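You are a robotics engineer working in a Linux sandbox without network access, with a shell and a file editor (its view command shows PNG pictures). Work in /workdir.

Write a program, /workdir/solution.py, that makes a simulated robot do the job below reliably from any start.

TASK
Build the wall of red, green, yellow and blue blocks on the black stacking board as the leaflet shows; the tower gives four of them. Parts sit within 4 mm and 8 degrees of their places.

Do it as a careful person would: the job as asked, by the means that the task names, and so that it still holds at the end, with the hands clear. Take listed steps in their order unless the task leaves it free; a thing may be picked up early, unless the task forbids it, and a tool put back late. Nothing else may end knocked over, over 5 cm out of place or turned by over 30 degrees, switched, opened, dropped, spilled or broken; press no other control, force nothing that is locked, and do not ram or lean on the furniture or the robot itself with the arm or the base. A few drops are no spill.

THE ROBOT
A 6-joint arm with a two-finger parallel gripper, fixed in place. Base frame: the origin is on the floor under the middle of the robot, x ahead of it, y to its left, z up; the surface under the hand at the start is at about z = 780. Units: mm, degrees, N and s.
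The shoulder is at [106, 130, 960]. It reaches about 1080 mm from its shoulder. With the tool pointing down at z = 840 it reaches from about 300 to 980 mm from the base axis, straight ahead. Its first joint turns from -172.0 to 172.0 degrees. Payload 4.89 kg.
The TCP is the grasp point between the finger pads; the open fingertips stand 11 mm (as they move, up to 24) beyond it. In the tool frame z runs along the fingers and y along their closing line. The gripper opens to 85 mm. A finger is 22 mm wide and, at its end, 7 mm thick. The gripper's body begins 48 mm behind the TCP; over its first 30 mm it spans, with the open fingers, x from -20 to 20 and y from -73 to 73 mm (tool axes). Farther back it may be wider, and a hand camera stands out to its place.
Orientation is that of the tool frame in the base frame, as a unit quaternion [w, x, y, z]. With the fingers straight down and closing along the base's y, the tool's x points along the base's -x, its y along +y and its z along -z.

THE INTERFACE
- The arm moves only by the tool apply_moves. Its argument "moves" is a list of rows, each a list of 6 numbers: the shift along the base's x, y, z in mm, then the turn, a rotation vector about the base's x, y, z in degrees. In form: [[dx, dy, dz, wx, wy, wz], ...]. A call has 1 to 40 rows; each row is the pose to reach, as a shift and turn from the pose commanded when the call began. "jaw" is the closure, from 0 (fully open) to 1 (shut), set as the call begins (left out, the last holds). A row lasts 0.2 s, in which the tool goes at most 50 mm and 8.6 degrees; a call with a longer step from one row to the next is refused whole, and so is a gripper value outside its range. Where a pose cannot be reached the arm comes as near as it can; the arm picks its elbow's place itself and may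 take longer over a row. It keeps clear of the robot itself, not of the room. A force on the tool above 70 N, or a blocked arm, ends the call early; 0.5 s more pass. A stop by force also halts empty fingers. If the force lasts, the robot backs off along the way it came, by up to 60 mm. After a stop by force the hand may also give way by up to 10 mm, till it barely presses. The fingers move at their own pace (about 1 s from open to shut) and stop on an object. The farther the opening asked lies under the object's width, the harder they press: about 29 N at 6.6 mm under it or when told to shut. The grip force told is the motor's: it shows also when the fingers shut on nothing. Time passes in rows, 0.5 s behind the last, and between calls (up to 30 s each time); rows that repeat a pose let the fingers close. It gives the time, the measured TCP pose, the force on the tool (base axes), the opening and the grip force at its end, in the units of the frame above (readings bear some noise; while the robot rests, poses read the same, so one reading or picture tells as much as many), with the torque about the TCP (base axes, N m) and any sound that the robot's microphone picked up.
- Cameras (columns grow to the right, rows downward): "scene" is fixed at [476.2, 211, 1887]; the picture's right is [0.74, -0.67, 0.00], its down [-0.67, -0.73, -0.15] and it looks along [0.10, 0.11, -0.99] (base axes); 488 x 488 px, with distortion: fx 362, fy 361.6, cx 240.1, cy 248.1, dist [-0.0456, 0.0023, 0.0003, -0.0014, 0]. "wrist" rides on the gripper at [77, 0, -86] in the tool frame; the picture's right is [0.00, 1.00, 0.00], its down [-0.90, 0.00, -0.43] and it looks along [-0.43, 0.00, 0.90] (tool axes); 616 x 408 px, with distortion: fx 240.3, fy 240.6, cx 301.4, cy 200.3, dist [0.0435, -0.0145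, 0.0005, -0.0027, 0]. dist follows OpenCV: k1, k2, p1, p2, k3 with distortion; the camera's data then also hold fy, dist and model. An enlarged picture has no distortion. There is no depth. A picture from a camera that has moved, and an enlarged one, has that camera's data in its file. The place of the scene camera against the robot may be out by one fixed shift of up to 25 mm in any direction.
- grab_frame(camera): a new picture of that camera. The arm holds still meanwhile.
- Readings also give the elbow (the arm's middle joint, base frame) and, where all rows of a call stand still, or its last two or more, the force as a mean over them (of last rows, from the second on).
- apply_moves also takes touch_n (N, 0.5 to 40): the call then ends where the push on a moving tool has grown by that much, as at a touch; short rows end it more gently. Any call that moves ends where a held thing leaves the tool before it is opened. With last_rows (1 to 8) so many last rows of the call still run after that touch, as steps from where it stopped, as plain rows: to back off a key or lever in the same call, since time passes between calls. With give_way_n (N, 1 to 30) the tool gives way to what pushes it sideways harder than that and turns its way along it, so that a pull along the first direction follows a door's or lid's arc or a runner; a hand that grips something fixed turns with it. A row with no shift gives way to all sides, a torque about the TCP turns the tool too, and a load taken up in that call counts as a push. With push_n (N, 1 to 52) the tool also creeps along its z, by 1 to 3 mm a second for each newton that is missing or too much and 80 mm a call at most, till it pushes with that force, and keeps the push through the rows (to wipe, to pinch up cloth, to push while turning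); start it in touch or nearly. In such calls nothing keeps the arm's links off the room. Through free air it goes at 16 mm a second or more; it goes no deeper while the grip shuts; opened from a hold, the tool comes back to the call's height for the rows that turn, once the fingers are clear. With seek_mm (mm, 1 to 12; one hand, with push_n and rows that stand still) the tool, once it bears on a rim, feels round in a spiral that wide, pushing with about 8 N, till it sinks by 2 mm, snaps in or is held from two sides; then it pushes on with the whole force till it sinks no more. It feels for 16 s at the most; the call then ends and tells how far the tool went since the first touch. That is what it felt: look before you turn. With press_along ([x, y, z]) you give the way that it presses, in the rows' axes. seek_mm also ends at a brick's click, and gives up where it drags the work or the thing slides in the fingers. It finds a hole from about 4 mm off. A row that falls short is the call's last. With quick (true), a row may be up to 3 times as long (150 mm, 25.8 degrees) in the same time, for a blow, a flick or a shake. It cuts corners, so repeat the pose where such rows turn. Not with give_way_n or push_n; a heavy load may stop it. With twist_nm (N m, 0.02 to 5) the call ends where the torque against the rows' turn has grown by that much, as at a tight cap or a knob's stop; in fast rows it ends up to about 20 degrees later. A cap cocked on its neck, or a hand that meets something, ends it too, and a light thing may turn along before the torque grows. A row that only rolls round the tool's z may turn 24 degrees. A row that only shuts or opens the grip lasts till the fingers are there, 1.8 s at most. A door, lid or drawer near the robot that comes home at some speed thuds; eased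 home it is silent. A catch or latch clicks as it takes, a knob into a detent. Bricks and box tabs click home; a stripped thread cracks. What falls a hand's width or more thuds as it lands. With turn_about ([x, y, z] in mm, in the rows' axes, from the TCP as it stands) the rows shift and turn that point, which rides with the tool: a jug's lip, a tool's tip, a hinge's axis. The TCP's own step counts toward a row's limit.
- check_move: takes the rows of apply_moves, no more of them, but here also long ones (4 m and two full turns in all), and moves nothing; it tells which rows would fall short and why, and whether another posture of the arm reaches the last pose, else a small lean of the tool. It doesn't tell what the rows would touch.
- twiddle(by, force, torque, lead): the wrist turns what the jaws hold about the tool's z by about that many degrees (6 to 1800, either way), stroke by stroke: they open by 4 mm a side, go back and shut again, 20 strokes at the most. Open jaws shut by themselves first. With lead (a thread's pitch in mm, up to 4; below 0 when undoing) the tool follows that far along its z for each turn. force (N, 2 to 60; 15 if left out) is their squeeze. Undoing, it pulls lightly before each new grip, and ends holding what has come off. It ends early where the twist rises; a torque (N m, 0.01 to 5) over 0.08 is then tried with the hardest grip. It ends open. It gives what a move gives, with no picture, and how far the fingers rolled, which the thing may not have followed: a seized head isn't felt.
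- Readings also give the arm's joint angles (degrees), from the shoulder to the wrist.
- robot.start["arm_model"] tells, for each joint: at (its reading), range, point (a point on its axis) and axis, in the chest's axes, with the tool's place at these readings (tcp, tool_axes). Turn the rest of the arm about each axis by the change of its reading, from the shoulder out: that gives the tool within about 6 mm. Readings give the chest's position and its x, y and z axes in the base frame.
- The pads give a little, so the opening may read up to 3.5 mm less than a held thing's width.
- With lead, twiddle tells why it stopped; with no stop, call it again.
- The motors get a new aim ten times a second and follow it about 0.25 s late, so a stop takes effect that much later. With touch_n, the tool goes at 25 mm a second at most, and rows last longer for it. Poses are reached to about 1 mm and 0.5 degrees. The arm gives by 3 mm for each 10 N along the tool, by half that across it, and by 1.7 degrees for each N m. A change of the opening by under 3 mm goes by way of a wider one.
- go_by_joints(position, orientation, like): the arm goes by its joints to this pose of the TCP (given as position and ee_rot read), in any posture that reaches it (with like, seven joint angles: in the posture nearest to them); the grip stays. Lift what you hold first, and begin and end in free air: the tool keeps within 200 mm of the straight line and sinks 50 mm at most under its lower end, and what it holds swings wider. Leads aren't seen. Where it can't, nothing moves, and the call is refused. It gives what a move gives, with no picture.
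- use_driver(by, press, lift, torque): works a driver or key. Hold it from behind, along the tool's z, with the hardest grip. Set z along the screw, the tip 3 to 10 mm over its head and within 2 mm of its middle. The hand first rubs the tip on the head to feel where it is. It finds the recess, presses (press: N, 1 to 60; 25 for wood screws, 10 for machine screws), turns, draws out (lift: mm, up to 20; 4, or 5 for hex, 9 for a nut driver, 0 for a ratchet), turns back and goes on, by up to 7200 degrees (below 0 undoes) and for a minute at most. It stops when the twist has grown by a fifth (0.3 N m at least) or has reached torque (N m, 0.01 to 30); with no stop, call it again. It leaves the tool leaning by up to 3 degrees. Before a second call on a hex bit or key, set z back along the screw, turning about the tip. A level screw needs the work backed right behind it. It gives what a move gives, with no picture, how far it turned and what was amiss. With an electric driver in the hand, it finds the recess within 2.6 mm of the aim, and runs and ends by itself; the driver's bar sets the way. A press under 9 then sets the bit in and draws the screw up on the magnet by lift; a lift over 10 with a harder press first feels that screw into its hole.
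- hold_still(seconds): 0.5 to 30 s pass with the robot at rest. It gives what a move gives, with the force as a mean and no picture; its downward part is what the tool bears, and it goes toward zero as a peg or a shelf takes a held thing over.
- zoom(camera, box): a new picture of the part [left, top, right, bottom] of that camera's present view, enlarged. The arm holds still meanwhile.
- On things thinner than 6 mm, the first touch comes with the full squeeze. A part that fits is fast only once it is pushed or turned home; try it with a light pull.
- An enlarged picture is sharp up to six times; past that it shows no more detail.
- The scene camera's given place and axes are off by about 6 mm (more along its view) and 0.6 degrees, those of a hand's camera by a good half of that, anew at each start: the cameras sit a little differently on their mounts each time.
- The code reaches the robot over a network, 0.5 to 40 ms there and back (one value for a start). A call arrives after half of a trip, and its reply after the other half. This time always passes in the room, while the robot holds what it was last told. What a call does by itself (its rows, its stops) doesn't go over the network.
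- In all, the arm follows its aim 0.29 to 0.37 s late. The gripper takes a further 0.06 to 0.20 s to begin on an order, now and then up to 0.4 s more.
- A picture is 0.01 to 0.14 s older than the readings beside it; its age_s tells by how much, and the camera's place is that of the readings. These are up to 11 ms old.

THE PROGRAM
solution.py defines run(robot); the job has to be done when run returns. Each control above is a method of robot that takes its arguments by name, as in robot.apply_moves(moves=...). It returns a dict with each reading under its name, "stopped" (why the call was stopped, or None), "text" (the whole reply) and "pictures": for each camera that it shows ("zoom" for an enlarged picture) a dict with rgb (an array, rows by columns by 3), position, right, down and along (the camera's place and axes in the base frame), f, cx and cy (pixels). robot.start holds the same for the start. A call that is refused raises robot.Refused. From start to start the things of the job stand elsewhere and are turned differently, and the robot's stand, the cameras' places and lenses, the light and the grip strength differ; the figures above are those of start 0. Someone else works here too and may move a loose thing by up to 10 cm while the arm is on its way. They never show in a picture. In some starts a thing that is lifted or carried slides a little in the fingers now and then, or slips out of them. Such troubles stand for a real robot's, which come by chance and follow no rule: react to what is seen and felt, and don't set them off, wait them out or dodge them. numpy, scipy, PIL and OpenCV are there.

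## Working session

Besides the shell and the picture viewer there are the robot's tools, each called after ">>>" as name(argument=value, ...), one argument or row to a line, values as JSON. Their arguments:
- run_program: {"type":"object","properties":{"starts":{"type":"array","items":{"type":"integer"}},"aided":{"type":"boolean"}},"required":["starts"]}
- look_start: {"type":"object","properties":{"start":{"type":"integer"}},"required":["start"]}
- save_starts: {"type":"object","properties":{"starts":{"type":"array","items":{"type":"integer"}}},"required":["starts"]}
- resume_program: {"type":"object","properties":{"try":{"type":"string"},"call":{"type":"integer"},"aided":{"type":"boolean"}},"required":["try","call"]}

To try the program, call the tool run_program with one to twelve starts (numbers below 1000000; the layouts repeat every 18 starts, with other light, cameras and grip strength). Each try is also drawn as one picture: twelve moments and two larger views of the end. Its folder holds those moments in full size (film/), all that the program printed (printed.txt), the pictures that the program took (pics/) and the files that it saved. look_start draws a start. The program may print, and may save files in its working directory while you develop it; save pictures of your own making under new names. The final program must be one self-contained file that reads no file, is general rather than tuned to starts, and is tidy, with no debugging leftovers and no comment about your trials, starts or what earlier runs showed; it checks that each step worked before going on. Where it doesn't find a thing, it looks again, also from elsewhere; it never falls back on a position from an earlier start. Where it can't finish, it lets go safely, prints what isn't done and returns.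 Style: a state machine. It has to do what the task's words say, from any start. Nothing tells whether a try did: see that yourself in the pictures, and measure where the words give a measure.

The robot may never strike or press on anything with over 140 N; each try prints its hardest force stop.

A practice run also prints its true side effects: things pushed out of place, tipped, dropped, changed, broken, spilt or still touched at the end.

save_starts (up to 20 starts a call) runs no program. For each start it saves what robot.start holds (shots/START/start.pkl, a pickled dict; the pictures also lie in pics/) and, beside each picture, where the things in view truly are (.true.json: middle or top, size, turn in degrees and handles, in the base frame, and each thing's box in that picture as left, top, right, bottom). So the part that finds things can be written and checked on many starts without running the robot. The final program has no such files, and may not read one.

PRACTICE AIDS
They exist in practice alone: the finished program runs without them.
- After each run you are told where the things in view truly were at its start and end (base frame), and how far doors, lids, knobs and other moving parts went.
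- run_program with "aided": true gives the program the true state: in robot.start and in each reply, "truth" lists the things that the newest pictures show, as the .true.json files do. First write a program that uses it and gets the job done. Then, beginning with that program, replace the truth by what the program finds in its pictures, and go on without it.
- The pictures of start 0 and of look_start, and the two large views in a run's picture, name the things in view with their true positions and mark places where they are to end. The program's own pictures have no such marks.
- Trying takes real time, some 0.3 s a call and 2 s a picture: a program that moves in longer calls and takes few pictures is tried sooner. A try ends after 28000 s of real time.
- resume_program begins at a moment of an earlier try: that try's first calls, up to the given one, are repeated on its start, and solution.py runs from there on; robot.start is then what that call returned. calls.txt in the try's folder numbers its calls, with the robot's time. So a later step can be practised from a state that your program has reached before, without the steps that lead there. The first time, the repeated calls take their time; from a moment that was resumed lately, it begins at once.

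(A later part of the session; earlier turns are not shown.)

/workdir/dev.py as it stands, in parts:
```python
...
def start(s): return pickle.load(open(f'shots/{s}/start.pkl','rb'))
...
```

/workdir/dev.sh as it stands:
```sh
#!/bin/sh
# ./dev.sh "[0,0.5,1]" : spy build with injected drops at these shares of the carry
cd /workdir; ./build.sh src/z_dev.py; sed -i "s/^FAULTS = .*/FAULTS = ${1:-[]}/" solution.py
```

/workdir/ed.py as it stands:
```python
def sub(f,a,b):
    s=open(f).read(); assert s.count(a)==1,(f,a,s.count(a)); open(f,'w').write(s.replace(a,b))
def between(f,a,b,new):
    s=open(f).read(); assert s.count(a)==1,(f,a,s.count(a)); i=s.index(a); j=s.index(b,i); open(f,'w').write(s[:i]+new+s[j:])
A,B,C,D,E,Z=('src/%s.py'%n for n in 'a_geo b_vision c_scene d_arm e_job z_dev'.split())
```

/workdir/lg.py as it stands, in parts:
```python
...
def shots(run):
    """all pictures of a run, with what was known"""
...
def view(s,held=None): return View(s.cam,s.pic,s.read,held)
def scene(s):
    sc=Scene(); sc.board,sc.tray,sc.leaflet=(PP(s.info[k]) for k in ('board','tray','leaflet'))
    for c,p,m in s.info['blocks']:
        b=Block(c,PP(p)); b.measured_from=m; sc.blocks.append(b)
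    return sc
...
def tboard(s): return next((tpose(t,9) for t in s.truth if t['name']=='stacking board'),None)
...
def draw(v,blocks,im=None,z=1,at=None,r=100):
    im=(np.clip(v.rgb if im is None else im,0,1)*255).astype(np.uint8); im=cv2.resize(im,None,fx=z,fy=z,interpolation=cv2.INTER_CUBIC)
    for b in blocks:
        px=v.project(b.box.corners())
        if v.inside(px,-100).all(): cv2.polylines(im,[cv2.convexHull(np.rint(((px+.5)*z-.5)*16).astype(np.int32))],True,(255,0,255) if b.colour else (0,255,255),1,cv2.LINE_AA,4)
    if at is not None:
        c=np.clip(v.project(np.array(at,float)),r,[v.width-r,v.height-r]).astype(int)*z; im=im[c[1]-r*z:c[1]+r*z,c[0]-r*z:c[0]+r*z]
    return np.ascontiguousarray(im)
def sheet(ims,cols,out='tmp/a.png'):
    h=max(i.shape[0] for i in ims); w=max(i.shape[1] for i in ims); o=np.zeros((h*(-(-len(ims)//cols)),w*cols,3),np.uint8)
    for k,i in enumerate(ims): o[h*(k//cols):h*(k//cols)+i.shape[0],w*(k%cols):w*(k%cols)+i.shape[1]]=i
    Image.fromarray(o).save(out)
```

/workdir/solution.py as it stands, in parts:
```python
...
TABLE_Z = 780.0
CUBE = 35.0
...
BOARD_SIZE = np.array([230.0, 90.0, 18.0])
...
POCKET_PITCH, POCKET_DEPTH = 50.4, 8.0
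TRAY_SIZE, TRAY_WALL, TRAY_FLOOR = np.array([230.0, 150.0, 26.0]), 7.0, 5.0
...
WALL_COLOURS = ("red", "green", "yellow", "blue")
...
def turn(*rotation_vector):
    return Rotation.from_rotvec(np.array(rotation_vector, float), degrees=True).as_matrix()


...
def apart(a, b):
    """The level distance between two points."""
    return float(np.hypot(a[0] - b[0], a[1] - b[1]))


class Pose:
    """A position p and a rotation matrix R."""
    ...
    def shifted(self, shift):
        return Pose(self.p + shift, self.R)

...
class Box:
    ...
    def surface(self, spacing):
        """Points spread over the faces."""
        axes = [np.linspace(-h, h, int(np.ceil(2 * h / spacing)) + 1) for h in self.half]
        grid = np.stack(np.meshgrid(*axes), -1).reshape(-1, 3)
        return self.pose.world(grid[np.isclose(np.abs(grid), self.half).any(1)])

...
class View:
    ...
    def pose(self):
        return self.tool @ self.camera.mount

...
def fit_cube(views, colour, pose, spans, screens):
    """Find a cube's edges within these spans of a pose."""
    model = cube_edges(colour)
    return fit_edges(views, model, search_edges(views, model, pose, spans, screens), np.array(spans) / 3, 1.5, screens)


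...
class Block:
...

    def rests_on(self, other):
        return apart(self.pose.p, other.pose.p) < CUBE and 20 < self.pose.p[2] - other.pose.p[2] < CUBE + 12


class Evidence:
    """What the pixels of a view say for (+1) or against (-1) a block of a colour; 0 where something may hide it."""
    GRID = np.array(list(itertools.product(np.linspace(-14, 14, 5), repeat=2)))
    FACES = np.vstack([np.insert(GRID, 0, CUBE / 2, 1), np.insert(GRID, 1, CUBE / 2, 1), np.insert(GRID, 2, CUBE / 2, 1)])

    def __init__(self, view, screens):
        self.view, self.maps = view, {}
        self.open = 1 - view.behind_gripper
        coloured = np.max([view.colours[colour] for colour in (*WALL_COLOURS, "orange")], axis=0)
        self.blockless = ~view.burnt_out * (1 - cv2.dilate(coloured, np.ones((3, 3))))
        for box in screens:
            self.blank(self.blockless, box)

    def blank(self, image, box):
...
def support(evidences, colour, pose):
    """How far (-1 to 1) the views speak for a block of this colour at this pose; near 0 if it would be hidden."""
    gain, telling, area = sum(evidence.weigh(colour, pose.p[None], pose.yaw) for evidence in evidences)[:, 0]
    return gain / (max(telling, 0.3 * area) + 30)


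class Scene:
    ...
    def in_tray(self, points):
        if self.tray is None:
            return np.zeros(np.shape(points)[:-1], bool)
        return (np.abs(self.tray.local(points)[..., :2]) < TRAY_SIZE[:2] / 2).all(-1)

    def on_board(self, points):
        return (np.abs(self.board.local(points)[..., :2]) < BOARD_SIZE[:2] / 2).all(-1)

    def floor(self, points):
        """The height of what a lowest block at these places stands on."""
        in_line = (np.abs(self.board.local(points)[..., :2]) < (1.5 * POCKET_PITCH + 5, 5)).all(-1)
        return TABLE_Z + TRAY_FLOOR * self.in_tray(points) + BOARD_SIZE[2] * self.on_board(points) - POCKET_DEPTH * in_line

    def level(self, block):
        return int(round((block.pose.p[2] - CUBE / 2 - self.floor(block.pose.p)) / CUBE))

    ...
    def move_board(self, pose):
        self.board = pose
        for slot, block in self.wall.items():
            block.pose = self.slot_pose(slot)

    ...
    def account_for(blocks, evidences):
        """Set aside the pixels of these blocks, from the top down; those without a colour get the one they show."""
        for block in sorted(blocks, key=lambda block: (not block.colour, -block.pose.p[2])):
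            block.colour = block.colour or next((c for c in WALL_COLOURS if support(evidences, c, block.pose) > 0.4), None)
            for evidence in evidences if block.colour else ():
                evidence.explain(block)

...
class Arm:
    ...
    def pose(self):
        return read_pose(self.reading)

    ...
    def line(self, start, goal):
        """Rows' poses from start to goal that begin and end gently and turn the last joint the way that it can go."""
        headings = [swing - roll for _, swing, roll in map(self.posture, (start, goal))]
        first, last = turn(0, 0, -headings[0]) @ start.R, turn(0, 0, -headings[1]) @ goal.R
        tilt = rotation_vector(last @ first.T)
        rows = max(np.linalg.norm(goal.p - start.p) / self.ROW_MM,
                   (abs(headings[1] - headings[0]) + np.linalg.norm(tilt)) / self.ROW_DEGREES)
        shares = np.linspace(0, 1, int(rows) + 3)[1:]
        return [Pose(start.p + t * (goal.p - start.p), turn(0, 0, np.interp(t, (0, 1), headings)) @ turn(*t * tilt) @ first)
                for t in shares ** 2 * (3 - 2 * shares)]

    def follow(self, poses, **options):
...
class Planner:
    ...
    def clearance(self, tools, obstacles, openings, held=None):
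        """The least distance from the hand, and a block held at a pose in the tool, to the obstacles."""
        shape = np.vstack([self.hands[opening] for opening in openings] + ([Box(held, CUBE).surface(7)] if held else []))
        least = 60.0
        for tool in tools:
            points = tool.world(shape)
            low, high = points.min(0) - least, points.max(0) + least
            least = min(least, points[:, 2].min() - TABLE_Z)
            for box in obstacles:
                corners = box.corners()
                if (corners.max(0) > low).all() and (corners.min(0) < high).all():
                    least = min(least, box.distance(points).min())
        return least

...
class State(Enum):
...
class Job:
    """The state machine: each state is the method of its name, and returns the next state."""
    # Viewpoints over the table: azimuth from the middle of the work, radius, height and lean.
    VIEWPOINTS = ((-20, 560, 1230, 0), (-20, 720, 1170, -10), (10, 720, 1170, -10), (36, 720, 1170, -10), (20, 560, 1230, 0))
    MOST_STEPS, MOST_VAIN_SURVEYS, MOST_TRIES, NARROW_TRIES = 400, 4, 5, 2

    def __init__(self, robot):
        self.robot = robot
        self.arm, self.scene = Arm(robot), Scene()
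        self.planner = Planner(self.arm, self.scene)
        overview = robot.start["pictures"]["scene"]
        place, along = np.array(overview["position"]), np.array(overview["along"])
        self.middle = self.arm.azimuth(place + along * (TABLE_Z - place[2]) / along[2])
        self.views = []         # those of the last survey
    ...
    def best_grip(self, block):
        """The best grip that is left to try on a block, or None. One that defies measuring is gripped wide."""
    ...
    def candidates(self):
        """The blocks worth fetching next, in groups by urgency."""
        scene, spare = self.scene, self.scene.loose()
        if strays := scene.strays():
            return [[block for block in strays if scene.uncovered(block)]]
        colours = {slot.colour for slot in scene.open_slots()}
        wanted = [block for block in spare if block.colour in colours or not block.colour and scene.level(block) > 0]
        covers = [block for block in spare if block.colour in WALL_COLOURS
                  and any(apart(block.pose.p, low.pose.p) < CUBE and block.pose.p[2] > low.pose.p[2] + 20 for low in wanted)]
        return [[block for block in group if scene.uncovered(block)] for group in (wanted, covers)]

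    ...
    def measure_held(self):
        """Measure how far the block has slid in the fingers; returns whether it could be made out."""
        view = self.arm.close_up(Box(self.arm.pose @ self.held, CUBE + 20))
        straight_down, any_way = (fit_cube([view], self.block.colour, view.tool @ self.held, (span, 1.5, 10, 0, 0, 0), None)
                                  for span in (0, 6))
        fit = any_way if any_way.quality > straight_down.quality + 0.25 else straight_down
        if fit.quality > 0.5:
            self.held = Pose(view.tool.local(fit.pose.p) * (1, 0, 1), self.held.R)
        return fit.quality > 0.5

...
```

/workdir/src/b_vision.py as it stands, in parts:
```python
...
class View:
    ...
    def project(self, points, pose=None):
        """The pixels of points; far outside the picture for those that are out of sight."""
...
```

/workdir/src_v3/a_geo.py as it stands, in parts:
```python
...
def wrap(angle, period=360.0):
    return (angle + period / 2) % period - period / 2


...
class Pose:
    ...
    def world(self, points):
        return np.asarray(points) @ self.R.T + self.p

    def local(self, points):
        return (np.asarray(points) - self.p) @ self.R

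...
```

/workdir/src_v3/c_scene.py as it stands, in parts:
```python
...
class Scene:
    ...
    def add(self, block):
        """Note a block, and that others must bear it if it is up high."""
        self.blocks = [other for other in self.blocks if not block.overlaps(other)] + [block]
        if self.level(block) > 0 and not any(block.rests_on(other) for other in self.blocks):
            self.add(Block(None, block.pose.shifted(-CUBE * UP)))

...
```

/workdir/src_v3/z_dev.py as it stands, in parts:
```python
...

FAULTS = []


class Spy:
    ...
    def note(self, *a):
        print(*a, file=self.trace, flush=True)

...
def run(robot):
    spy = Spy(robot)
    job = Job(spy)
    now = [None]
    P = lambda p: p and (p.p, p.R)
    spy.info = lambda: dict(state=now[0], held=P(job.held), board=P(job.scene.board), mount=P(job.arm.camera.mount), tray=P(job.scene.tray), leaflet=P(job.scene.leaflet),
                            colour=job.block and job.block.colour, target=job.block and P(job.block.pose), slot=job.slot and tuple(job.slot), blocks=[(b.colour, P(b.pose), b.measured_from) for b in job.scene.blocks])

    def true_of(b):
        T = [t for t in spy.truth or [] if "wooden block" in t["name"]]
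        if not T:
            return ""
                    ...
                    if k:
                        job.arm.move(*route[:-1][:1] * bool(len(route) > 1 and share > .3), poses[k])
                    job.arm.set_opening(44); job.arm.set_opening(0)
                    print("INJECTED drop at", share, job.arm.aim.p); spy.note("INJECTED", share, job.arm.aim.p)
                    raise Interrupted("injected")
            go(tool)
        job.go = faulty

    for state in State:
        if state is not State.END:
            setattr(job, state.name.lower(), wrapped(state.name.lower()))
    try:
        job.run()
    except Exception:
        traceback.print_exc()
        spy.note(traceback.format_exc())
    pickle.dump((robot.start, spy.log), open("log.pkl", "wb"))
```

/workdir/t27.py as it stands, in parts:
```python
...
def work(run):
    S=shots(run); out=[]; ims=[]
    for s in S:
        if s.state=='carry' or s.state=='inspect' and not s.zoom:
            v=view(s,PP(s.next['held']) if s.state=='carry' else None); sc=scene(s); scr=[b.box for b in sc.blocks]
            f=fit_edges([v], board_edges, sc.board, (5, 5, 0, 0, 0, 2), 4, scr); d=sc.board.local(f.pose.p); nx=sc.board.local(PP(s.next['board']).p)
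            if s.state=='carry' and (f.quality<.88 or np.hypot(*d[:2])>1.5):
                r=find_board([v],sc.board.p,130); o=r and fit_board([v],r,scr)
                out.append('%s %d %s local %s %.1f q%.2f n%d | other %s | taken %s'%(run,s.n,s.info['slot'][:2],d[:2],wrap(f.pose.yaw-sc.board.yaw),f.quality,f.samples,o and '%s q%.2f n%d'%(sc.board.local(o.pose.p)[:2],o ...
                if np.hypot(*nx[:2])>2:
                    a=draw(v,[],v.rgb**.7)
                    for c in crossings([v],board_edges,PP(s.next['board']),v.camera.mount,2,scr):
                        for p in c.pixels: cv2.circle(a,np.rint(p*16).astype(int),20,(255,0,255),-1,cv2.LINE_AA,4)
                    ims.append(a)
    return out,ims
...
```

```bash
cd /workdir && cat > e1.py <<'P'
from ed import *
sub(C,'''    FACES = np.vstack([np.insert(GRID, 0, CUBE / 2, 1), np.insert(GRID, 1, CUBE / 2, 1), np.insert(GRID, 2, CUBE / 2, 1)])
''','''    FACES = np.vstack([np.insert(GRID, 0, CUBE / 2, 1), np.insert(GRID, 1, CUBE / 2, 1),
                       np.insert(GRID, 2, CUBE / 2, 1)])
''')
sub(C,'''        return TABLE_Z + TRAY_FLOOR * self.in_tray(points) + BOARD_SIZE[2] * self.on_board(points) - POCKET_DEPTH * in_line
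''','''        board = BOARD_SIZE[2] * self.on_board(points) - POCKET_DEPTH * in_line
        return TABLE_Z + TRAY_FLOOR * self.in_tray(points) + board
''')
sub(C,'''            block.colour = block.colour or next((c for c in WALL_COLOURS if support(evidences, c, block.pose) > 0.4), None)
''','''            shown = (colour for colour in WALL_COLOURS if support(evidences, colour, block.pose) > 0.4)
            block.colour = block.colour or next(shown, None)
''')
sub(D,'''        return [Pose(start.p + t * (goal.p - start.p), turn(0, 0, np.interp(t, (0, 1), headings)) @ turn(*t * tilt) @ first)
''','''        return [Pose(start.p + t * (goal.p - start.p),
                     turn(0, 0, np.interp(t, (0, 1), headings)) @ turn(*t * tilt) @ first)
''')
sub(D,'''        shape = np.vstack([self.hands[opening] for opening in openings] + ([Box(held, CUBE).surface(7)] if held else []))
''','''        load = [Box(held, CUBE).surface(7)] if held else []
        shape = np.vstack([self.hands[opening] for opening in openings] + load)
''')
sub(E,'''    VIEWPOINTS = ((-20, 560, 1230, 0), (-20, 720, 1170, -10), (10, 720, 1170, -10), (36, 720, 1170, -10), (20, 560, 1230, 0))
''','''    VIEWPOINTS = ((-20, 560, 1230, 0), (-20, 720, 1170, -10), (10, 720, 1170, -10), (36, 720, 1170, -10),
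                  (20, 560, 1230, 0))
''')
sub(E,'''        covers = [block for block in spare if block.colour in WALL_COLOURS
                  and any(apart(block.pose.p, low.pose.p) < CUBE and block.pose.p[2] > low.pose.p[2] + 20 for low in wanted)]
''','''        covers = [block for block in spare if block.colour in WALL_COLOURS and any(map(block.above, wanted))]
''')
sub(C,'''    def rests_on(self, other):
        return apart(self.pose.p, other.pose.p) < CUBE and 20 < self.pose.p[2] - other.pose.p[2] < CUBE + 12
''','''    def above(self, other):
        return apart(self.pose.p, other.pose.p) < CUBE and self.pose.p[2] > other.pose.p[2] + 20

    def rests_on(self, other):
        return self.above(other) and self.pose.p[2] < other.pose.p[2] + CUBE + 12
''')
sub(E,'''        straight_down, any_way = (fit_cube([view], self.block.colour, view.tool @ self.held, (span, 1.5, 10, 0, 0, 0), None)
''','''        expected = view.tool @ self.held
        straight_down, any_way = (fit_cube([view], self.block.colour, expected, (span, 1.5, 10, 0, 0, 0), None)
''')
P
python3 e1.py; ./dev.sh; sed -i 's/^    now = \[None\]/    now = [None]; job.refinements = 0/' solution.py; grep -n "job.refinements" solution.py
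```

```text
1498:    now = [None]; job.refinements = 0
```

>>> run_program(
  starts=[10,31,48],
  aided=true,
)

```text
start 10: the program ran to its end; ended at 347 s after 189 calls; force stops 0; side effects: none; picture: runs/020_start10/film.png
truly, at the start (base frame, mm): stacking board middle [451.0, 378.0, 789.0], turned -178.0 degrees; green wooden block middle [382.0, 661.0, 797.0], turned -62.0 degrees; yellow wooden block middle [776.0, 194.0, 802.0], turned -130.0 degrees; blue wooden block middle [373.0, 769.0, 937.0], turned 65.0 degrees; red wooden block middle [373.0, 770.0, 902.0], turned 60.0 degrees; red wooden block middle [373.0, 769.0, 867.0], turned 58.0 degrees; green wooden block middle [491.0, 571.0, 797.0], turned -106.0 degrees; yellow wooden block middle [645.0, 516.0, 797.0], turned -93.0 degrees; blue wooden block middle [317.0, 610.0, 797.0], turned 34.0 degrees; red wooden block middle [373.0, 770.0, 832.0], turned 61.0 degrees; orange wooden block middle [633.0, 186.0, 802.0], turned 8.0 degrees; white wooden block middle [694.0, 204.0, 802.0], turned 20.0 degrees; block tray middle [717.0, 173.0, 793.0], turned 15.0 degrees
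truly, at the end (base frame, mm): stacking board middle [451.0, 378.0, 789.0], turned -178.0 degrees; green wooden block middle [450.0, 378.0, 842.0], turned -88.0 degrees; yellow wooden block middle [475.0, 380.0, 807.0], turned -88.0 degrees; blue wooden block middle [425.0, 377.0, 807.0], turned 2.0 degrees; red wooden block middle [375.0, 376.0, 807.0], turned 2.0 degrees; red wooden block middle [500.0, 380.0, 842.0], turned 2.0 degrees; green wooden block middle [526.0, 382.0, 807.0], turned -178.0 degrees; yellow wooden block middle [399.0, 377.0, 842.0], turned -88.0 degrees; blue wooden block middle [475.0, 379.0, 877.0], turned 2.0 degrees; red wooden block middle [429.0, 377.0, 877.0], turned -178.0 degrees; orange wooden block middle [633.0, 186.0, 802.0], turned 8.0 degrees
truly, parts that move: pendant enabling bar slides from 0 (shut) to 2 (open) mm: -0 at the start, -0 to -0 on the way, -0 at the end; pendant store key slides from 0 (shut) to 2 (open) mm: -0 at the start, -0 to -0 on the way, -0 at the end; pendant home key slides from 0 (shut) to 2 (open) mm: -0 at the start, -0 to -0 on the way, -0 at the end; pendant speed key slides from 0 (shut) to 2 (open) mm: -0 at the start, -0 to -0 on the way, -0 at the end
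blue block set in the wall; 1 in place
red block set in the wall; 2 in place
green block set in the wall; 3 in place
yellow block set in the wall; 4 in place
red block set in the wall; 5 in place
green block set in the wall; 6 in place
yellow block set in the wall; 7 in place
red block set in the wall; 8 in place
blue block set in the wall; 9 in place
the wall is built

start 31: the program ran to its end; ended at 331 s after 179 calls; force stops 0; side effects: none; picture: runs/020_start31/film.png
truly, at the start (base frame, mm): stacking board middle [464.0, 493.0, 789.0], turned -31.0 degrees; green wooden block middle [361.0, 437.0, 797.0], turned 54.0 degrees; yellow wooden block middle [950.0, 7.0, 802.0], turned -62.0 degrees; blue wooden block middle [429.0, 685.0, 937.0], turned 33.0 degrees; red wooden block middle [430.0, 686.0, 902.0], turned 28.0 degrees; red wooden block middle [429.0, 685.0, 867.0], turned 26.0 degrees; green wooden block middle [510.0, 232.0, 797.0], turned -141.0 degrees; yellow wooden block middle [688.0, 420.0, 797.0], turned 78.0 degrees; blue wooden block middle [494.0, 640.0, 797.0], turned 57.0 degrees; red wooden block middle [430.0, 686.0, 832.0], turned 29.0 degrees
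truly, at the end (base frame, mm): stacking board middle [464.0, 493.0, 789.0], turned -31.0 degrees; green wooden block middle [463.0, 494.0, 842.0], turned -31.0 degrees; yellow wooden block middle [507.0, 467.0, 842.0], turned 59.0 degrees; blue wooden block middle [487.0, 481.0, 807.0], turned -31.0 degrees; red wooden block middle [528.0, 456.0, 807.0], turned -31.0 degrees; red wooden block middle [420.0, 519.0, 842.0], turned -31.0 degrees; green wooden block middle [400.0, 531.0, 807.0], turned -31.0 degrees; yellow wooden block middle [442.0, 507.0, 807.0], turned 59.0 degrees; blue wooden block middle [441.0, 507.0, 877.0], turned -31.0 degrees; red wooden block middle [484.0, 480.0, 877.0], turned -31.0 degrees
truly, parts that move: pendant enabling bar slides from 0 (shut) to 2 (open) mm: -0 at the start, -0 to -0 on the way, -0 at the end; pendant store key slides from 0 (shut) to 2 (open) mm: -0 at the start, -0 to -0 on the way, -0 at the end; pendant speed key slides from 0 (shut) to 2 (open) mm: -0 at the start, -0 to -0 on the way, -0 at the end; pendant home key slides from 0 (shut) to 2 (open) mm: -0 at the start, -0 to -0 on the way, -0 at the end; green test key slides from 0 (shut) to 2 (open) mm: -0 at the start, -0 to -0 on the way, -0 at the end; tester power switch turns from -18 (shut) to 18 (open) degrees: -18 at the start, -18 to -18 on the way, -18 at the end
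blue block set in the wall; 1 in place
red block set in the wall; 2 in place
green block set in the wall; 3 in place
yellow block set in the wall; 4 in place
red block set in the wall; 5 in place
green block set in the wall; 6 in place
yellow block set in the wall; 7 in place
red block set in the wall; 8 in place
blue block set in the wall; 9 in place
the wall is built

start 48: the program ran to its end; ended at 333 s after 184 calls; force stops 0; side effects: none; picture: runs/020_start48/film.png
truly, at the start (base frame, mm): stacking board middle [560.0, 374.0, 789.0], turned -48.0 degrees; green wooden block middle [446.0, 874.0, 797.0], turned -164.0 degrees; yellow wooden block middle [834.0, 108.0, 802.0], turned 179.0 degrees; blue wooden block middle [432.0, 758.0, 937.0], turned 45.0 degrees; red wooden block middle [432.0, 758.0, 902.0], turned 40.0 degrees; red wooden block middle [432.0, 758.0, 867.0], turned 38.0 degrees; green wooden block middle [381.0, 478.0, 797.0], turned -145.0 degrees; yellow wooden block middle [528.0, 265.0, 797.0], turned 93.0 degrees; blue wooden block middle [404.0, 380.0, 797.0], turned -141.0 degrees; red wooden block middle [433.0, 759.0, 832.0], turned 41.0 degrees
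truly, at the end (base frame, mm): stacking board middle [560.0, 374.0, 789.0], turned -48.0 degrees; green wooden block middle [559.0, 375.0, 842.0], turned 132.0 degrees; yellow wooden block middle [593.0, 337.0, 842.0], turned 132.0 degrees; blue wooden block middle [577.0, 356.0, 807.0], turned -48.0 degrees; red wooden block middle [610.0, 318.0, 807.0], turned -48.0 degrees; red wooden block middle [526.0, 412.0, 842.0], turned -48.0 degrees; green wooden block middle [509.0, 431.0, 807.0], turned 132.0 degrees; yellow wooden block middle [544.0, 392.0, 807.0], turned 42.0 degrees; blue wooden block middle [544.0, 394.0, 877.0], turned 132.0 degrees; red wooden block middle [577.0, 357.0, 877.0], turned -48.0 degrees
truly, parts that move: pendant enabling bar slides from 0 (shut) to 2 (open) mm: -0 at the start, -0 to -0 on the way, -0 at the end; green test key slides from 0 (shut) to 2 (open) mm: -0 at the start, -0 to -0 on the way, -0 at the end; tester power switch turns from -18 (shut) to 18 (open) degrees: -18 at the start, -18 to -18 on the way, -18 at the end
blue block set in the wall; 1 in place
red block set in the wall; 2 in place
yellow block set in the wall; 3 in place
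green block set in the wall; 4 in place
red block set in the wall; 5 in place
yellow block set in the wall; 6 in place
green block set in the wall; 7 in place
red block set in the wall; 8 in place
blue block set in the wall; 9 in place
the wall is built
```

```bash
cd /workdir && cat > t37.py <<'P'
from lg import *
# things whose true place at a picture differs from every start place, off the board and not in the hand
for run in sys.argv[1:]:
    S=shots(run); first=[]; seen=set()
    for s in S[:8]:
        for t in s.truth: first.append((t['name'],np.array(t['centre'])))
    names={n for n,_ in first}
    for s in S:
        b=tboard(s) or scene(s).board
        for t in s.truth:
            c=np.array(t['centre'])
            if t['name'] not in names or min(np.linalg.norm(c-p) for n,p in first if n==t['name'])<4: continue
            if 'wooden' in t['name'] and (b and (np.abs(b.local(c)[:2])<(115,45)).all() or np.linalg.norm(c-s.read['position'])<40): continue
            k=(t['name'],tuple(np.round(c/10)))
            if k not in seen: seen.add(k); print(run,s.n,s.state,s.read['time'],t['name'],c,min(np.linalg.norm(c-p) for n,p in first if n==t['name']).round())
P
python3 t37.py $(ls runs | grep -E '^0(18|19|20)'); for r in runs/020*; do echo -n "$r "; grep -oE "^(APPROACH|CALIBRATE|CARRY|INSPECT|RECOVER|SURVEY|SET_DOWN|GRIP)" $r/trace.txt | sort | uniq -c | tr -s ' \n' ' '; echo; done;  python3 score.py $(ls runs | grep ^020) 2>&1 | cut -c1-170
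```

```text
019_start48 9 refine 53.3 stacking board [622. 342. 789.] 70.0
runs/020_start10  9 APPROACH 1 CALIBRATE 10 CARRY 9 GRIP 4 INSPECT 9 SET_DOWN 1 SURVEY 
runs/020_start31  9 APPROACH 1 CALIBRATE 9 CARRY 9 GRIP 3 INSPECT 9 SET_DOWN 1 SURVEY 
runs/020_start48  9 APPROACH 1 CALIBRATE 9 CARRY 9 GRIP 3 INSPECT 9 SET_DOWN 1 SURVEY 
020_start10 true off 1.5 1.6 0.8 0.8 1.4 1.0 1.8 1.2 3.2 | rel err 1.4/1.6 off<1.4 ang<0.3 q>0.92 n>66; ins err 1.1/1.9 off<2.6 ang<5.0 q>0.78 n>20;
020_start31 true off 1.2 1.1 1.7 2.1 0.8 1.4 0.2 1.7 1.6 | rel err 1.1/1.4 off<1.8 ang<0.3 q>0.94 n>66; ins err 1.2/1.8 off<1.9 ang<4.6 q>0.76 n>18;
020_start48 true off 0.9 1.1 0.7 0.6 0.6 1.4 0.9 1.5 1.7 | rel err 1.3/1.6 off<2.0 ang<0.2 q>0.97 n>66; ins err 1.0/1.7 off<2.3 ang<3.6 q>0.84 n>19;
```

```bash
cd /workdir && cat > e1.py <<'P'
from ed import *
sub(Z,'''FAULTS = []
''','''FAULTS = []
SHIFTS = False
''')
sub(Z,'''    for state in State:
''','''    if SHIFTS:
        rng = np.random.default_rng(int(robot.start["pictures"]["wrist"]["rgb"].sum()) % 99991)
        boards, blocks, n = {int(rng.integers(0, 3)), int(rng.integers(3, 9))}, set(rng.choice(9, 3, replace=False).tolist()), [0]
        grip0, choose0 = job.grip, job.choose
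        def offset():
            return turn(0, 0, rng.uniform(0, 360)) @ (rng.uniform(20, 100), 0, 0)
        def grip1():
            r = grip0(); k = len(job.scene.wall)
            if job.held and k in boards:
                boards.discard(k); d = offset()
                job.scene.move_board(job.scene.board.shifted(d) @ Pose((0, 0, 0), turn(0, 0, rng.uniform(-12, 12))))
                print("SHIFTED board", d); spy.note("SHIFTED board", d)
            return r
        def choose1():
            r = choose0(); k = len(job.scene.wall)
            if r is State.APPROACH and k in blocks and job.scene.level(job.block) == 0:
                blocks.discard(k); d = offset(); old = job.block.pose
                job.block.pose = old.shifted(d) @ Pose((0, 0, 0), turn(0, 0, rng.uniform(-20, 20)))
                if job.best_grip(job.block):
                    print("SHIFTED block", d); spy.note("SHIFTED block", d)
                else:
                    job.block.pose = old
            return r
        job.grip, job.choose = grip1, choose1

    for state in State:
''')
P
python3 e1.py; ./dev.sh; sed -i 's/^SHIFTS = False/SHIFTS = True/' solution.py
```

```text
(no output)
```

>>> run_program(
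  starts=[52,53,54,55,56,57],
  aided=true,
)

```text
start 52: the program ran to its end; ended at 601 s after 293 calls; force stops 0; side effects: none; picture: runs/021_start52/film.png
truly, at the start (base frame, mm): stacking board middle [484.0, 469.0, 789.0], turned -132.0 degrees; green wooden block middle [419.0, 646.0, 797.0], turned 102.0 degrees; yellow wooden block middle [886.0, 33.0, 802.0], turned -133.0 degrees; blue wooden block middle [511.0, 734.0, 937.0], turned 53.0 degrees; red wooden block middle [512.0, 734.0, 902.0], turned 48.0 degrees; red wooden block middle [511.0, 734.0, 867.0], turned 46.0 degrees; green wooden block middle [627.0, 218.0, 797.0], turned 130.0 degrees; yellow wooden block middle [792.0, 253.0, 797.0], turned -22.0 degrees; blue wooden block middle [667.0, 529.0, 797.0], turned -163.0 degrees; red wooden block middle [512.0, 735.0, 832.0], turned 49.0 degrees
truly, at the end (base frame, mm): stacking board middle [483.0, 403.0, 789.0], turned -142.0 degrees; green wooden block middle [482.0, 403.0, 842.0], turned 128.0 degrees; yellow wooden block middle [443.0, 370.0, 842.0], turned -51.0 degrees; blue wooden block middle [463.0, 386.0, 807.0], turned 39.0 degrees; red wooden block middle [423.0, 356.0, 807.0], turned 38.0 degrees; red wooden block middle [522.0, 434.0, 842.0], turned 38.0 degrees; green wooden block middle [542.0, 448.0, 807.0], turned 128.0 degrees; yellow wooden block middle [501.0, 418.0, 807.0], turned 38.0 degrees; blue wooden block middle [502.0, 417.0, 877.0], turned -142.0 degrees; red wooden block middle [462.0, 386.0, 877.0], turned 38.0 degrees
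truly, parts that move: pendant enabling bar slides from 0 (shut) to 2 (open) mm: -0 at the start, -0 to -0 on the way, -0 at the end; pendant speed key slides from 0 (shut) to 2 (open) mm: -0 at the start, -0 to -0 on the way, -0 at the end; green test key slides from 0 (shut) to 2 (open) mm: -0 at the start, -0 to -0 on the way, -0 at the end; tester power switch turns from -18 (shut) to 18 (open) degrees: -18 at the start, -18 to -18 on the way, -18 at the end; pendant store key slides from 0 (shut) to 2 (open) mm: -0 at the start, -0 to -0 on the way, -0 at the end
blue block set in the wall; 1 in place
SHIFTED board [ 26.7 -23.3   0. ]
red block set in the wall; 2 in place
green block set in the wall; 3 in place
yellow block set in the wall; 4 in place
red block set in the wall; 5 in place
SHIFTED board [-38.7  70.2   0. ]
green block set in the wall; 6 in place
SHIFTED block [-25.9 -33.3   0. ]
yellow block set in the wall; 7 in place
red block set in the wall; 8 in place
SHIFTED block [ 11.2 -82.3   0. ]
blue block set in the wall; 9 in place
the red block of row 2 has to be set anew
the blue block of row 3 has to be set anew
blue block set aside; 7 in place
red block set in the wall; 8 in place
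blue block set in the wall; 9 in place
the wall is built

start 53: the program ran to its end; ended at 415 s after 212 calls; force stops 0; side effects: none; picture: runs/021_start53/film.png
truly, at the start (base frame, mm): stacking board middle [527.0, 287.0, 789.0], turned -94.0 degrees; green wooden block middle [327.0, 493.0, 797.0], turned -36.0 degrees; yellow wooden block middle [882.0, 2.0, 802.0], turned 124.0 degrees; blue wooden block middle [454.0, 680.0, 937.0], turned 27.0 degrees; red wooden block middle [454.0, 680.0, 902.0], turned 22.0 degrees; red wooden block middle [454.0, 680.0, 867.0], turned 20.0 degrees; green wooden block middle [457.0, 771.0, 797.0], turned 98.0 degrees; yellow wooden block middle [660.0, 195.0, 797.0], turned -166.0 degrees; blue wooden block middle [627.0, 414.0, 797.0], turned 86.0 degrees; red wooden block middle [455.0, 680.0, 832.0], turned 23.0 degrees
truly, at the end (base frame, mm): stacking board middle [527.0, 287.0, 789.0], turned -94.0 degrees; green wooden block middle [532.0, 362.0, 807.0], turned -4.0 degrees; yellow wooden block middle [523.0, 238.0, 842.0], turned 86.0 degrees; blue wooden block middle [525.0, 262.0, 807.0], turned -94.0 degrees; red wooden block middle [522.0, 211.0, 807.0], turned -94.0 degrees; red wooden block middle [531.0, 337.0, 842.0], turned -94.0 degrees; green wooden block middle [527.0, 287.0, 842.0], turned 86.0 degrees; yellow wooden block middle [529.0, 311.0, 807.0], turned -94.0 degrees; blue wooden block middle [529.0, 312.0, 877.0], turned -4.0 degrees; red wooden block middle [525.0, 262.0, 877.0], turned -94.0 degrees
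truly, parts that move: pendant enabling bar slides from 0 (shut) to 2 (open) mm: -0 at the start, -0 to -0 on the way, -0 at the end; green test key slides from 0 (shut) to 2 (open) mm: -0 at the start, -0 to -0 on the way, -0 at the end; pendant store key slides from 0 (shut) to 2 (open) mm: -0 at the start, -0 to -0 on the way, -0 at the end
blue block set in the wall; 1 in place
SHIFTED board [30.1 34.9  0. ]
red block set in the wall; 2 in place
SHIFTED block [ -8.1 -43.5   0. ]
green block set in the wall; 3 in place
yellow block set in the wall; 4 in place
red block set in the wall; 5 in place
yellow block set in the wall; 6 in place
green block set in the wall; 7 in place
SHIFTED board [-39.7  -1.4   0. ]
red block set in the wall; 8 in place
blue block set in the wall; 9 in place
the wall is built

start 54: the program ran to its end; ended at 1960 s after 1146 calls; force stops 0; side effects: none; picture: runs/021_start54/film.png
truly, at the start (base frame, mm): stacking board middle [521.0, 329.0, 789.0], turned 122.0 degrees; green wooden block middle [546.0, 582.0, 797.0], turned 66.0 degrees; yellow wooden block middle [876.0, -3.0, 802.0], turned 56.0 degrees; blue wooden block middle [507.0, 726.0, 937.0], turned 70.0 degrees; red wooden block middle [507.0, 726.0, 902.0], turned 65.0 degrees; red wooden block middle [507.0, 726.0, 867.0], turned 63.0 degrees; green wooden block middle [827.0, 447.0, 797.0], turned -36.0 degrees; yellow wooden block middle [741.0, 381.0, 797.0], turned -39.0 degrees; blue wooden block middle [390.0, 524.0, 797.0], turned -111.0 degrees; red wooden block middle [507.0, 727.0, 832.0], turned 66.0 degrees; orange wooden block middle [822.0, 42.0, 802.0], turned 45.0 degrees
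truly, at the end (base frame, mm): stacking board middle [560.0, 264.0, 789.0], turned 122.0 degrees; green wooden block middle [600.0, 199.0, 807.0], turned 122.0 degrees; yellow wooden block middle [533.0, 306.0, 842.0], turned 32.0 degrees; blue wooden block middle [547.0, 285.0, 807.0], turned 122.0 degrees; red wooden block middle [520.0, 327.0, 807.0], turned 122.0 degrees; red wooden block middle [586.0, 222.0, 842.0], turned -58.0 degrees; green wooden block middle [426.0, 135.0, 797.0], turned -70.0 degrees; yellow wooden block middle [574.0, 242.0, 807.0], turned 31.0 degrees; blue wooden block middle [390.0, 524.0, 797.0], turned -111.0 degrees; red wooden block middle [507.0, 726.0, 832.0], turned 66.0 degrees
truly, parts that move: pendant enabling bar slides from 0 (shut) to 2 (open) mm: -0 at the start, -0 to -0 on the way, -0 at the end; green test key slides from 0 (shut) to 2 (open) mm: -0 at the start, -0 to -0 on the way, -0 at the end; pendant speed key slides from 0 (shut) to 2 (open) mm: -0 at the start, -0 to -0 on the way, -0 at the end; pendant store key slides from 0 (shut) to 2 (open) mm: -0 at the start, -0 to -0 on the way, -0 at the end; pendant home key slides from 0 (shut) to 2 (open) mm: -0 at the start, -0 to -0 on the way, -0 at the end
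SHIFTED board [ 20.8 -56.5   0. ]
blue block set in the wall; 1 in place
red block set in the wall; 2 in place
SHIFTED block [40.3  2.8  0. ]
green block set in the wall; 3 in place
yellow block set in the wall; 4 in place
red block set in the wall; 5 in place
yellow block set in the wall; 6 in place
SHIFTED block [-14.8 -61.8   0. ]
SHIFTED board [-70.1  -3.    0. ]
green block set aside; 6 in place
green block set aside; 6 in place
green block set aside; 6 in place
green block set aside; 6 in place
green block set aside; 6 in place
green block set aside; 6 in place
green block set aside; 6 in place
green block set aside; 6 in place
green block set aside; 6 in place
green block set aside; 6 in place
green block set aside; 6 in place
green block set aside; 6 in place
green block set aside; 6 in place
green block set aside; 6 in place
green block set aside; 6 in place
green block set aside; 6 in place
green block set aside; 6 in place
green block set aside; 6 in place
green block set aside; 6 in place
green block set aside; 6 in place
green block set aside; 6 in place
green block set aside; 6 in place
green block set aside; 6 in place
green block set aside; 6 in place
green block set aside; 6 in place
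green block set aside; 6 in place
green block set aside; 6 in place
green block set aside; 6 in place
green block set aside; 6 in place
green block set aside; 6 in place
green block set aside; 6 in place
green block set aside; 6 in place
green block set aside; 6 in place
green block set aside; 6 in place
green block set aside; 6 in place
green block set aside; 6 in place
green block set aside; 6 in place
green block set aside; 6 in place
green block set aside; 6 in place
green block set aside; 6 in place
green block set aside; 6 in place
green block set aside; 6 in place
green block set aside; 6 in place
not done, still missing: green in row 2, blue in row 3, red in row 3

start 55: the program ran to its end; ended at 409 s after 209 calls; force stops 0; side effects: none; picture: runs/021_start55/film.png
truly, at the start (base frame, mm): stacking board middle [655.0, 239.0, 789.0], turned -63.0 degrees; green wooden block middle [557.0, 371.0, 797.0], turned -141.0 degrees; yellow wooden block middle [814.0, -13.0, 802.0], turned -102.0 degrees; blue wooden block middle [498.0, 690.0, 937.0], turned 42.0 degrees; red wooden block middle [499.0, 691.0, 902.0], turned 37.0 degrees; red wooden block middle [498.0, 690.0, 867.0], turned 35.0 degrees; green wooden block middle [427.0, 287.0, 797.0], turned -93.0 degrees; yellow wooden block middle [620.0, -94.0, 797.0], turned -176.0 degrees; blue wooden block middle [281.0, 458.0, 797.0], turned 160.0 degrees; red wooden block middle [499.0, 691.0, 832.0], turned 38.0 degrees
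truly, at the end (base frame, mm): stacking board middle [655.0, 239.0, 789.0], turned -63.0 degrees; green wooden block middle [655.0, 240.0, 842.0], turned 118.0 degrees; yellow wooden block middle [679.0, 195.0, 842.0], turned -153.0 degrees; blue wooden block middle [667.0, 217.0, 807.0], turned -63.0 degrees; red wooden block middle [690.0, 173.0, 807.0], turned -62.0 degrees; red wooden block middle [632.0, 284.0, 842.0], turned 118.0 degrees; green wooden block middle [621.0, 305.0, 807.0], turned 28.0 degrees; yellow wooden block middle [644.0, 261.0, 807.0], turned -62.0 degrees; blue wooden block middle [644.0, 261.0, 877.0], turned -152.0 degrees; red wooden block middle [666.0, 218.0, 877.0], turned -62.0 degrees
truly, parts that move: pendant enabling bar slides from 0 (shut) to 2 (open) mm: -0 at the start, -0 to -0 on the way, -0 at the end; green test key slides from 0 (shut) to 2 (open) mm: -0 at the start, -0 to -0 on the way, -0 at the end
blue block set in the wall; 1 in place
red block set in the wall; 2 in place
SHIFTED board [ 57.6 -14.3   0. ]
green block set in the wall; 3 in place
yellow block set in the wall; 4 in place
SHIFTED board [-21.4  14.5   0. ]
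red block set in the wall; 5 in place
green block set in the wall; 6 in place
yellow block set in the wall; 7 in place
red block set in the wall; 8 in place
SHIFTED block [48.3 24.3  0. ]
blue block set in the wall; 9 in place
the wall is built

start 56: the program ran to its end; ended at 412 s after 209 calls; force stops 0; side effects: none; picture: runs/021_start56/film.png
truly, at the start (base frame, mm): stacking board middle [525.0, 384.0, 789.0], turned -129.0 degrees; green wooden block middle [391.0, 679.0, 797.0], turned -2.0 degrees; yellow wooden block middle [748.0, 26.0, 802.0], turned 64.0 degrees; blue wooden block middle [443.0, 731.0, 937.0], turned 17.0 degrees; red wooden block middle [443.0, 731.0, 902.0], turned 12.0 degrees; red wooden block middle [442.0, 731.0, 867.0], turned 10.0 degrees; green wooden block middle [350.0, 613.0, 797.0], turned -151.0 degrees; yellow wooden block middle [564.0, 174.0, 797.0], turned -167.0 degrees; blue wooden block middle [371.0, 403.0, 797.0], turned 77.0 degrees; red wooden block middle [443.0, 732.0, 832.0], turned 13.0 degrees; plain wooden block middle [443.0, 731.0, 797.0], turned 9.0 degrees
truly, at the end (base frame, mm): stacking board middle [525.0, 384.0, 789.0], turned -129.0 degrees; green wooden block middle [525.0, 383.0, 842.0], turned -39.0 degrees; yellow wooden block middle [493.0, 344.0, 842.0], turned 141.0 degrees; blue wooden block middle [509.0, 364.0, 807.0], turned -129.0 degrees; red wooden block middle [478.0, 325.0, 807.0], turned 51.0 degrees; red wooden block middle [556.0, 422.0, 842.0], turned 51.0 degrees; green wooden block middle [572.0, 443.0, 807.0], turned -129.0 degrees; yellow wooden block middle [540.0, 403.0, 807.0], turned -129.0 degrees; blue wooden block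 middle [541.0, 402.0, 877.0], turned 51.0 degrees; red wooden block middle [510.0, 365.0, 877.0], turned -129.0 degrees
truly, parts that move: pendant enabling bar slides from 0 (shut) to 2 (open) mm: -0 at the start, -0 to -0 on the way, -0 at the end; green test key slides from 0 (shut) to 2 (open) mm: -0 at the start, -0 to -0 on the way, -0 at the end; tester power switch turns from -18 (shut) to 18 (open) degrees: -18 at the start, -18 to -18 on the way, -18 at the end
SHIFTED board [-24.2  27.2   0. ]
blue block set in the wall; 1 in place
red block set in the wall; 2 in place
SHIFTED block [35.5  1.8  0. ]
yellow block set in the wall; 3 in place
green block set in the wall; 4 in place
red block set in the wall; 5 in place
yellow block set in the wall; 6 in place
green block set in the wall; 7 in place
SHIFTED board [-49.4  55.3   0. ]
red block set in the wall; 8 in place
blue block set in the wall; 9 in place
the wall is built

start 57: the program ran to its end; ended at 409 s after 210 calls; force stops 0; side effects: none; picture: runs/021_start57/film.png
truly, at the start (base frame, mm): stacking board middle [542.0, 266.0, 789.0], turned -16.0 degrees; green wooden block middle [324.0, 663.0, 797.0], turned 83.0 degrees; yellow wooden block middle [845.0, 72.0, 802.0], turned -64.0 degrees; blue wooden block middle [459.0, 805.0, 937.0], turned 18.0 degrees; red wooden block middle [459.0, 805.0, 902.0], turned 13.0 degrees; red wooden block middle [459.0, 805.0, 867.0], turned 11.0 degrees; green wooden block middle [494.0, 737.0, 797.0], turned 144.0 degrees; yellow wooden block middle [782.0, 354.0, 797.0], turned 135.0 degrees; blue wooden block middle [494.0, 473.0, 797.0], turned -93.0 degrees; red wooden block middle [460.0, 805.0, 832.0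], turned 14.0 degrees; orange wooden block middle [759.0, 57.0, 802.0], turned 49.0 degrees; white wooden block middle [793.0, 111.0, 802.0], turned 61.0 degrees; block tray middle [831.0, 103.0, 793.0], turned 56.0 degrees
truly, at the end (base frame, mm): stacking board middle [542.0, 266.0, 789.0], turned -16.0 degrees; green wooden block middle [469.0, 286.0, 807.0], turned 165.0 degrees; yellow wooden block middle [518.0, 274.0, 807.0], turned -15.0 degrees; blue wooden block middle [566.0, 260.0, 807.0], turned -15.0 degrees; red wooden block middle [615.0, 247.0, 807.0], turned -105.0 degrees; red wooden block middle [494.0, 279.0, 842.0], turned 165.0 degrees; green wooden block middle [543.0, 266.0, 842.0], turned 165.0 degrees; yellow wooden block middle [590.0, 253.0, 842.0], turned 75.0 degrees; blue wooden block middle [519.0, 273.0, 877.0], turned -105.0 degrees; red wooden block middle [567.0, 260.0, 877.0], turned -15.0 degrees
truly, parts that move: pendant enabling bar slides from 0 (shut) to 2 (open) mm: -0 at the start, -0 to -0 on the way, -0 at the end; green test key slides from 0 (shut) to 2 (open) mm: -0 at the start, -0 to -0 on the way, -0 at the end; tester power switch turns from -18 (shut) to 18 (open) degrees: -18 at the start, -18 to -18 on the way, -18 at the end; pendant speed key slides from 0 (shut) to 2 (open) mm: -0 at the start, -0 to -0 on the way, -0 at the end; pendant home key slides from 0 (shut) to 2 (open) mm: -0 at the start, -0 to -0 on the way, -0 at the end; pendant reset key slides from 0 (shut) to 2 (open) mm: -0 at the start, -0 to -0 on the way, -0 at the end
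blue block set in the wall; 1 in place
red block set in the wall; 2 in place
SHIFTED block [-1.2 80.6  0. ]
SHIFTED board [-72.9  39.3   0. ]
green block set in the wall; 3 in place
yellow block set in the wall; 4 in place
SHIFTED board [42.8 60.3  0. ]
red block set in the wall; 5 in place
yellow block set in the wall; 6 in place
green block set in the wall; 7 in place
red block set in the wall; 8 in place
SHIFTED block [59.2 21.9  0. ]
blue block set in the wall; 9 in place
the wall is built
```

```bash
cd /workdir && grep -n "SHIFTED" runs/021_start54/trace.txt; n=$(grep -n "SHIFTED board" runs/021_start54/trace.txt | tail -1 | cut -d: -f1); sed -n "$n,$((n+75))p" runs/021_start54/trace.txt | grep -v jaw | cut -c1-130
```

```text
76:SHIFTED board [ 20.8 -56.5   0. ]
136:SHIFTED block [40.3  2.8  0. ]
259:SHIFTED block [-14.8 -61.8   0. ]
275:SHIFTED board [-70.1  -3.    0. ]
SHIFTED board [-70.1  -3.    0. ]
    held [ 0.6  0.  17.9] [0. 0. 0.] Slot(row=1, x=0.0, colour='green') 
    -> CARRY cpu 0.0
CARRY t=334
   #160 pic 59
   #161 pic 60
    held [ 0.6  0.  17.7] [0. 0. 0.] Slot(row=1, x=0.0, colour='green') [err [-0.5  0.5 -0.2] 0.5 gre]
    -> INSPECT cpu 0.3
INSPECT t=338
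   #163 pic 61
   #165 pic 62
   fit_board q 0.40 n 82
    -> CARRY cpu 3.6
CARRY t=346
   #167 pic 63
   #168 pic 64
    held [ 0.6  0.  17.5] [0. 0. 0.] None [err [0.1 0.6 0.3] 0.2 gre]
    -> SET_DOWN cpu 0.9
SET_DOWN t=352
   #170 pic 65
   #172 {'touch_n': 3.0} [427.  134.9 815.7] F [0.3 0.  1.7] w 34.8 stopped in row 7: the force on the tool changed by as much as 
    held [ 0.6  0.  17.7] [0. 0. 0.] None [err [ 0.4 -0.3  0. ] 0.2 gre]
    off [0.2 0.1 0.5]
    -> RELEASE cpu 0.2
RELEASE t=358
   #175 pic 66
    -> CHOOSE cpu 0.3
CHOOSE t=362
    red [524.1 199.4 885.5] 48 minf 
    -> APPROACH cpu 0.2
APPROACH t=362
   #177 pic 67
    -> CHOOSE cpu 1.4
CHOOSE t=365
    green [424.8 134.7 797.5] 20 m283 
    -> APPROACH cpu 0.4
APPROACH t=365
   #179 pic 68
    green [426.  134.7 797.5] 20 m209 [err [-0.  -0.3  0.5] -0.0 gre]
    -> GRIP cpu 1.2
GRIP t=369
   #181 {'touch_n': 4.0} [426.2 134.  815.4] F [ 0.5 -0.1 -0.6] w 46.0 
    held [ 0.   0.  18.1] [0. 0. 0.] Slot(row=1, x=0.0, colour='green') 
    -> CARRY cpu 0.0
CARRY t=378
   #185 pic 69
   #186 pic 70
    held [ 0.   0.  22.7] [0. 0. 0.] Slot(row=1, x=0.0, colour='green') [err [0.2 0.1 1. ] 0.3 gre]
    -> INSPECT cpu 0.3
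INSPECT t=382
   #188 pic 71
   #190 pic 72
   fit_board q 0.47 n 70
    -> CARRY cpu 3.4
CARRY t=390
   #192 pic 73
   #193 pic 74
    held [ 0.   0.  22.6] [0. 0. 0.] None [err [ 0.1 -0.4  0.8] 0.3 gre]
    -> SET_DOWN cpu 0.3
SET_DOWN t=396
   #195 pic 75
   #197 {'touch_n': 3.0} [426.  134.  821.1] F [ 0.8 -0.3 -0.2] w 35.0 stopped in row 7: the force on the tool changed by as much 
    held [ 0.   0.  22.9] [0. 0. 0.] None [err [0.  0.  0.2] 0.3 gre]
    off [-0.4 -0.4  0.7]
    -> RELEASE cpu 0.2
RELEASE t=402
   #200 pic 76
    -> CHOOSE cpu 0.2
CHOOSE t=405
    green [426.1 134.2 797.5] 20 m213 
    -> APPROACH cpu 0.3
APPROACH t=405
   #202 pic 77
```

```bash
cd /workdir && n=$(grep -n "SHIFTED board" runs/021_start52/trace.txt | tail -1 | cut -d: -f1); sed -n "$n,\$p" runs/021_start52/trace.txt | grep -A12 -E "^INSPECT" | grep -E "^INSP|pic|fit_b|err|->" | cut -c1-130 | head -50; grep -E "held.*row=1" runs/021_start52/trace.txt | head -8 | cut -c1-150
```

```text
INSPECT t=322
   #145 pic 55
   #147 pic 56
   fit_board q 0.93 n 276
    -> INSPECT cpu 3.9
INSPECT t=330
   #149 pic 57
   #151 pic 58
   fit_board q 0.50 n 251
   #152 pic 59
    -> CARRY cpu 5.5
   #154 pic 60
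   #155 pic 61
    held [-0.2  0.  17.2] [0. 0. 0.] Slot(row=1, x=0.0, colour='green') [err [-0.1  0.4  0.7] -0.5 gre]
    -> SET_DOWN cpu 0.4
   #157 pic 62
INSPECT t=392
   #181 pic 69
   #183 pic 70
   fit_board q 0.51 n 246
   #184 pic 71
    -> CHOOSE cpu 5.7
    -> APPROACH cpu 0.1
   #186 pic 72
    -> CHOOSE cpu 0.4
INSPECT t=465
   #221 pic 83
   #223 pic 84
   fit_board q 0.54 n 211
   #224 pic 85
    red 1 [ 1.1 -2.8  0. ] 0.5 m243 [err [-0.2  0.6  0.5] 0.9 red]
    blue 2 [-0.3 -3.3  0. ] -0.7 m213 [err [-0.2  1.2  0.5] -1.3 blu]
    -> CHOOSE cpu 4.3
    -> APPROACH cpu 0.2
   #226 pic 86
INSPECT t=517
   #251 pic 94
   #253 pic 95
   #254 pic 96
    -> CARRY cpu 1.3
   #256 pic 97
   #257 pic 98
    held [ 0.3  0.  17. ] [0. 0. 0.] Slot(row=1, x=-50.4, colour='red') [err [-0.2 -0.   0.2] 0.2 red]
    -> SET_DOWN cpu 0.4
   #259 pic 99
INSPECT t=540
   #265 pic 100
   #267 pic 101
   fit_board q 0.55 n 217
   #268 pic 102
    held [ 0.4 -0.  17.7] [0. 0. 0.] Slot(row=1, x=-50.4, colour='red') 
    held [ 0.4  0.  17.3] [0. 0. 0.] Slot(row=1, x=-50.4, colour='red') [err [0.3 0.2 0.5] 0.1 red]
    held [ 0.4  0.  17.3] [0. 0. 0.] Slot(row=1, x=-50.4, colour='red') [err [-0.4  0.3 -0.2] 0.1 red]
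    held [-0.2  0.  17.9] [0. 0. 0.] Slot(row=1, x=0.0, colour='green') 
    held [-0.2  0.  17. ] [0. 0. 0.] Slot(row=1, x=0.0, colour='green') [err [-0.2  0.3  0.5] 0.5 gre]
    held [-0.2  0.  17.2] [0. 0. 0.] Slot(row=1, x=0.0, colour='green') [err [-0.1  0.4  0.7] -0.5 gre]
    held [-0.2  0.  17.3] [0. 0. 0.] Slot(row=1, x=0.0, colour='green') [err [ 0.3 -0.5  0.3] 0.1 gre]
    held [-0.6  0.  16.5] [ 0.  0. -0.] Slot(row=1, x=50.4, colour='yellow') 
```

```bash
cd /workdir && python3 - <<'P'
from lg import *
ims=[]
for run,ns in (('021_start54',(61,62)),('021_start52',(55,57,58,83,84,85))):
    S=shots(run)
    for n in ns:
        s=S[n-1]; v=view(s); sc=scene(s); T=tboard(s)
        a=draw(v,sc.blocks,v.rgb**.8)
        for P_,c in ((sc.board,(0,255,255)),):
            px=v.project(P_.world([(-115,-45,0),(115,-45,0),(115,45,0),(-115,45,0)])); cv2.polylines(a,[np.rint(px).astype(np.int32)],True,c,1)
        cv2.putText(a,'%s %d %s'%(run[-2:],s.n,s.state),(2,18),0,.7,(255,255,0),2); ims.append(a)
        if T: print(run,n,'board believed-true',T.local(sc.board.p),round(wrap(sc.board.yaw-T.yaw),1))
sheet(ims,3)
P
```

```text
021_start54 61 board believed-true [34.5 61.1  0. ] 8.5
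021_start54 62 board believed-true [34.5 61.1  0. ] 8.5
021_start52 55 board believed-true [-12. -79.   0.] -2.3
021_start52 57 board believed-true [ 0.4 -0.1  0. ] 0.4
021_start52 58 board believed-true [ 0.4 -0.1  0. ] 0.4
021_start52 83 board believed-true [0.7 0.6 0. ] 0.3
021_start52 84 board believed-true [0.7 0.6 0. ] 0.3
021_start52 85 board believed-true [0.6 2.4 0. ] 0.4
```

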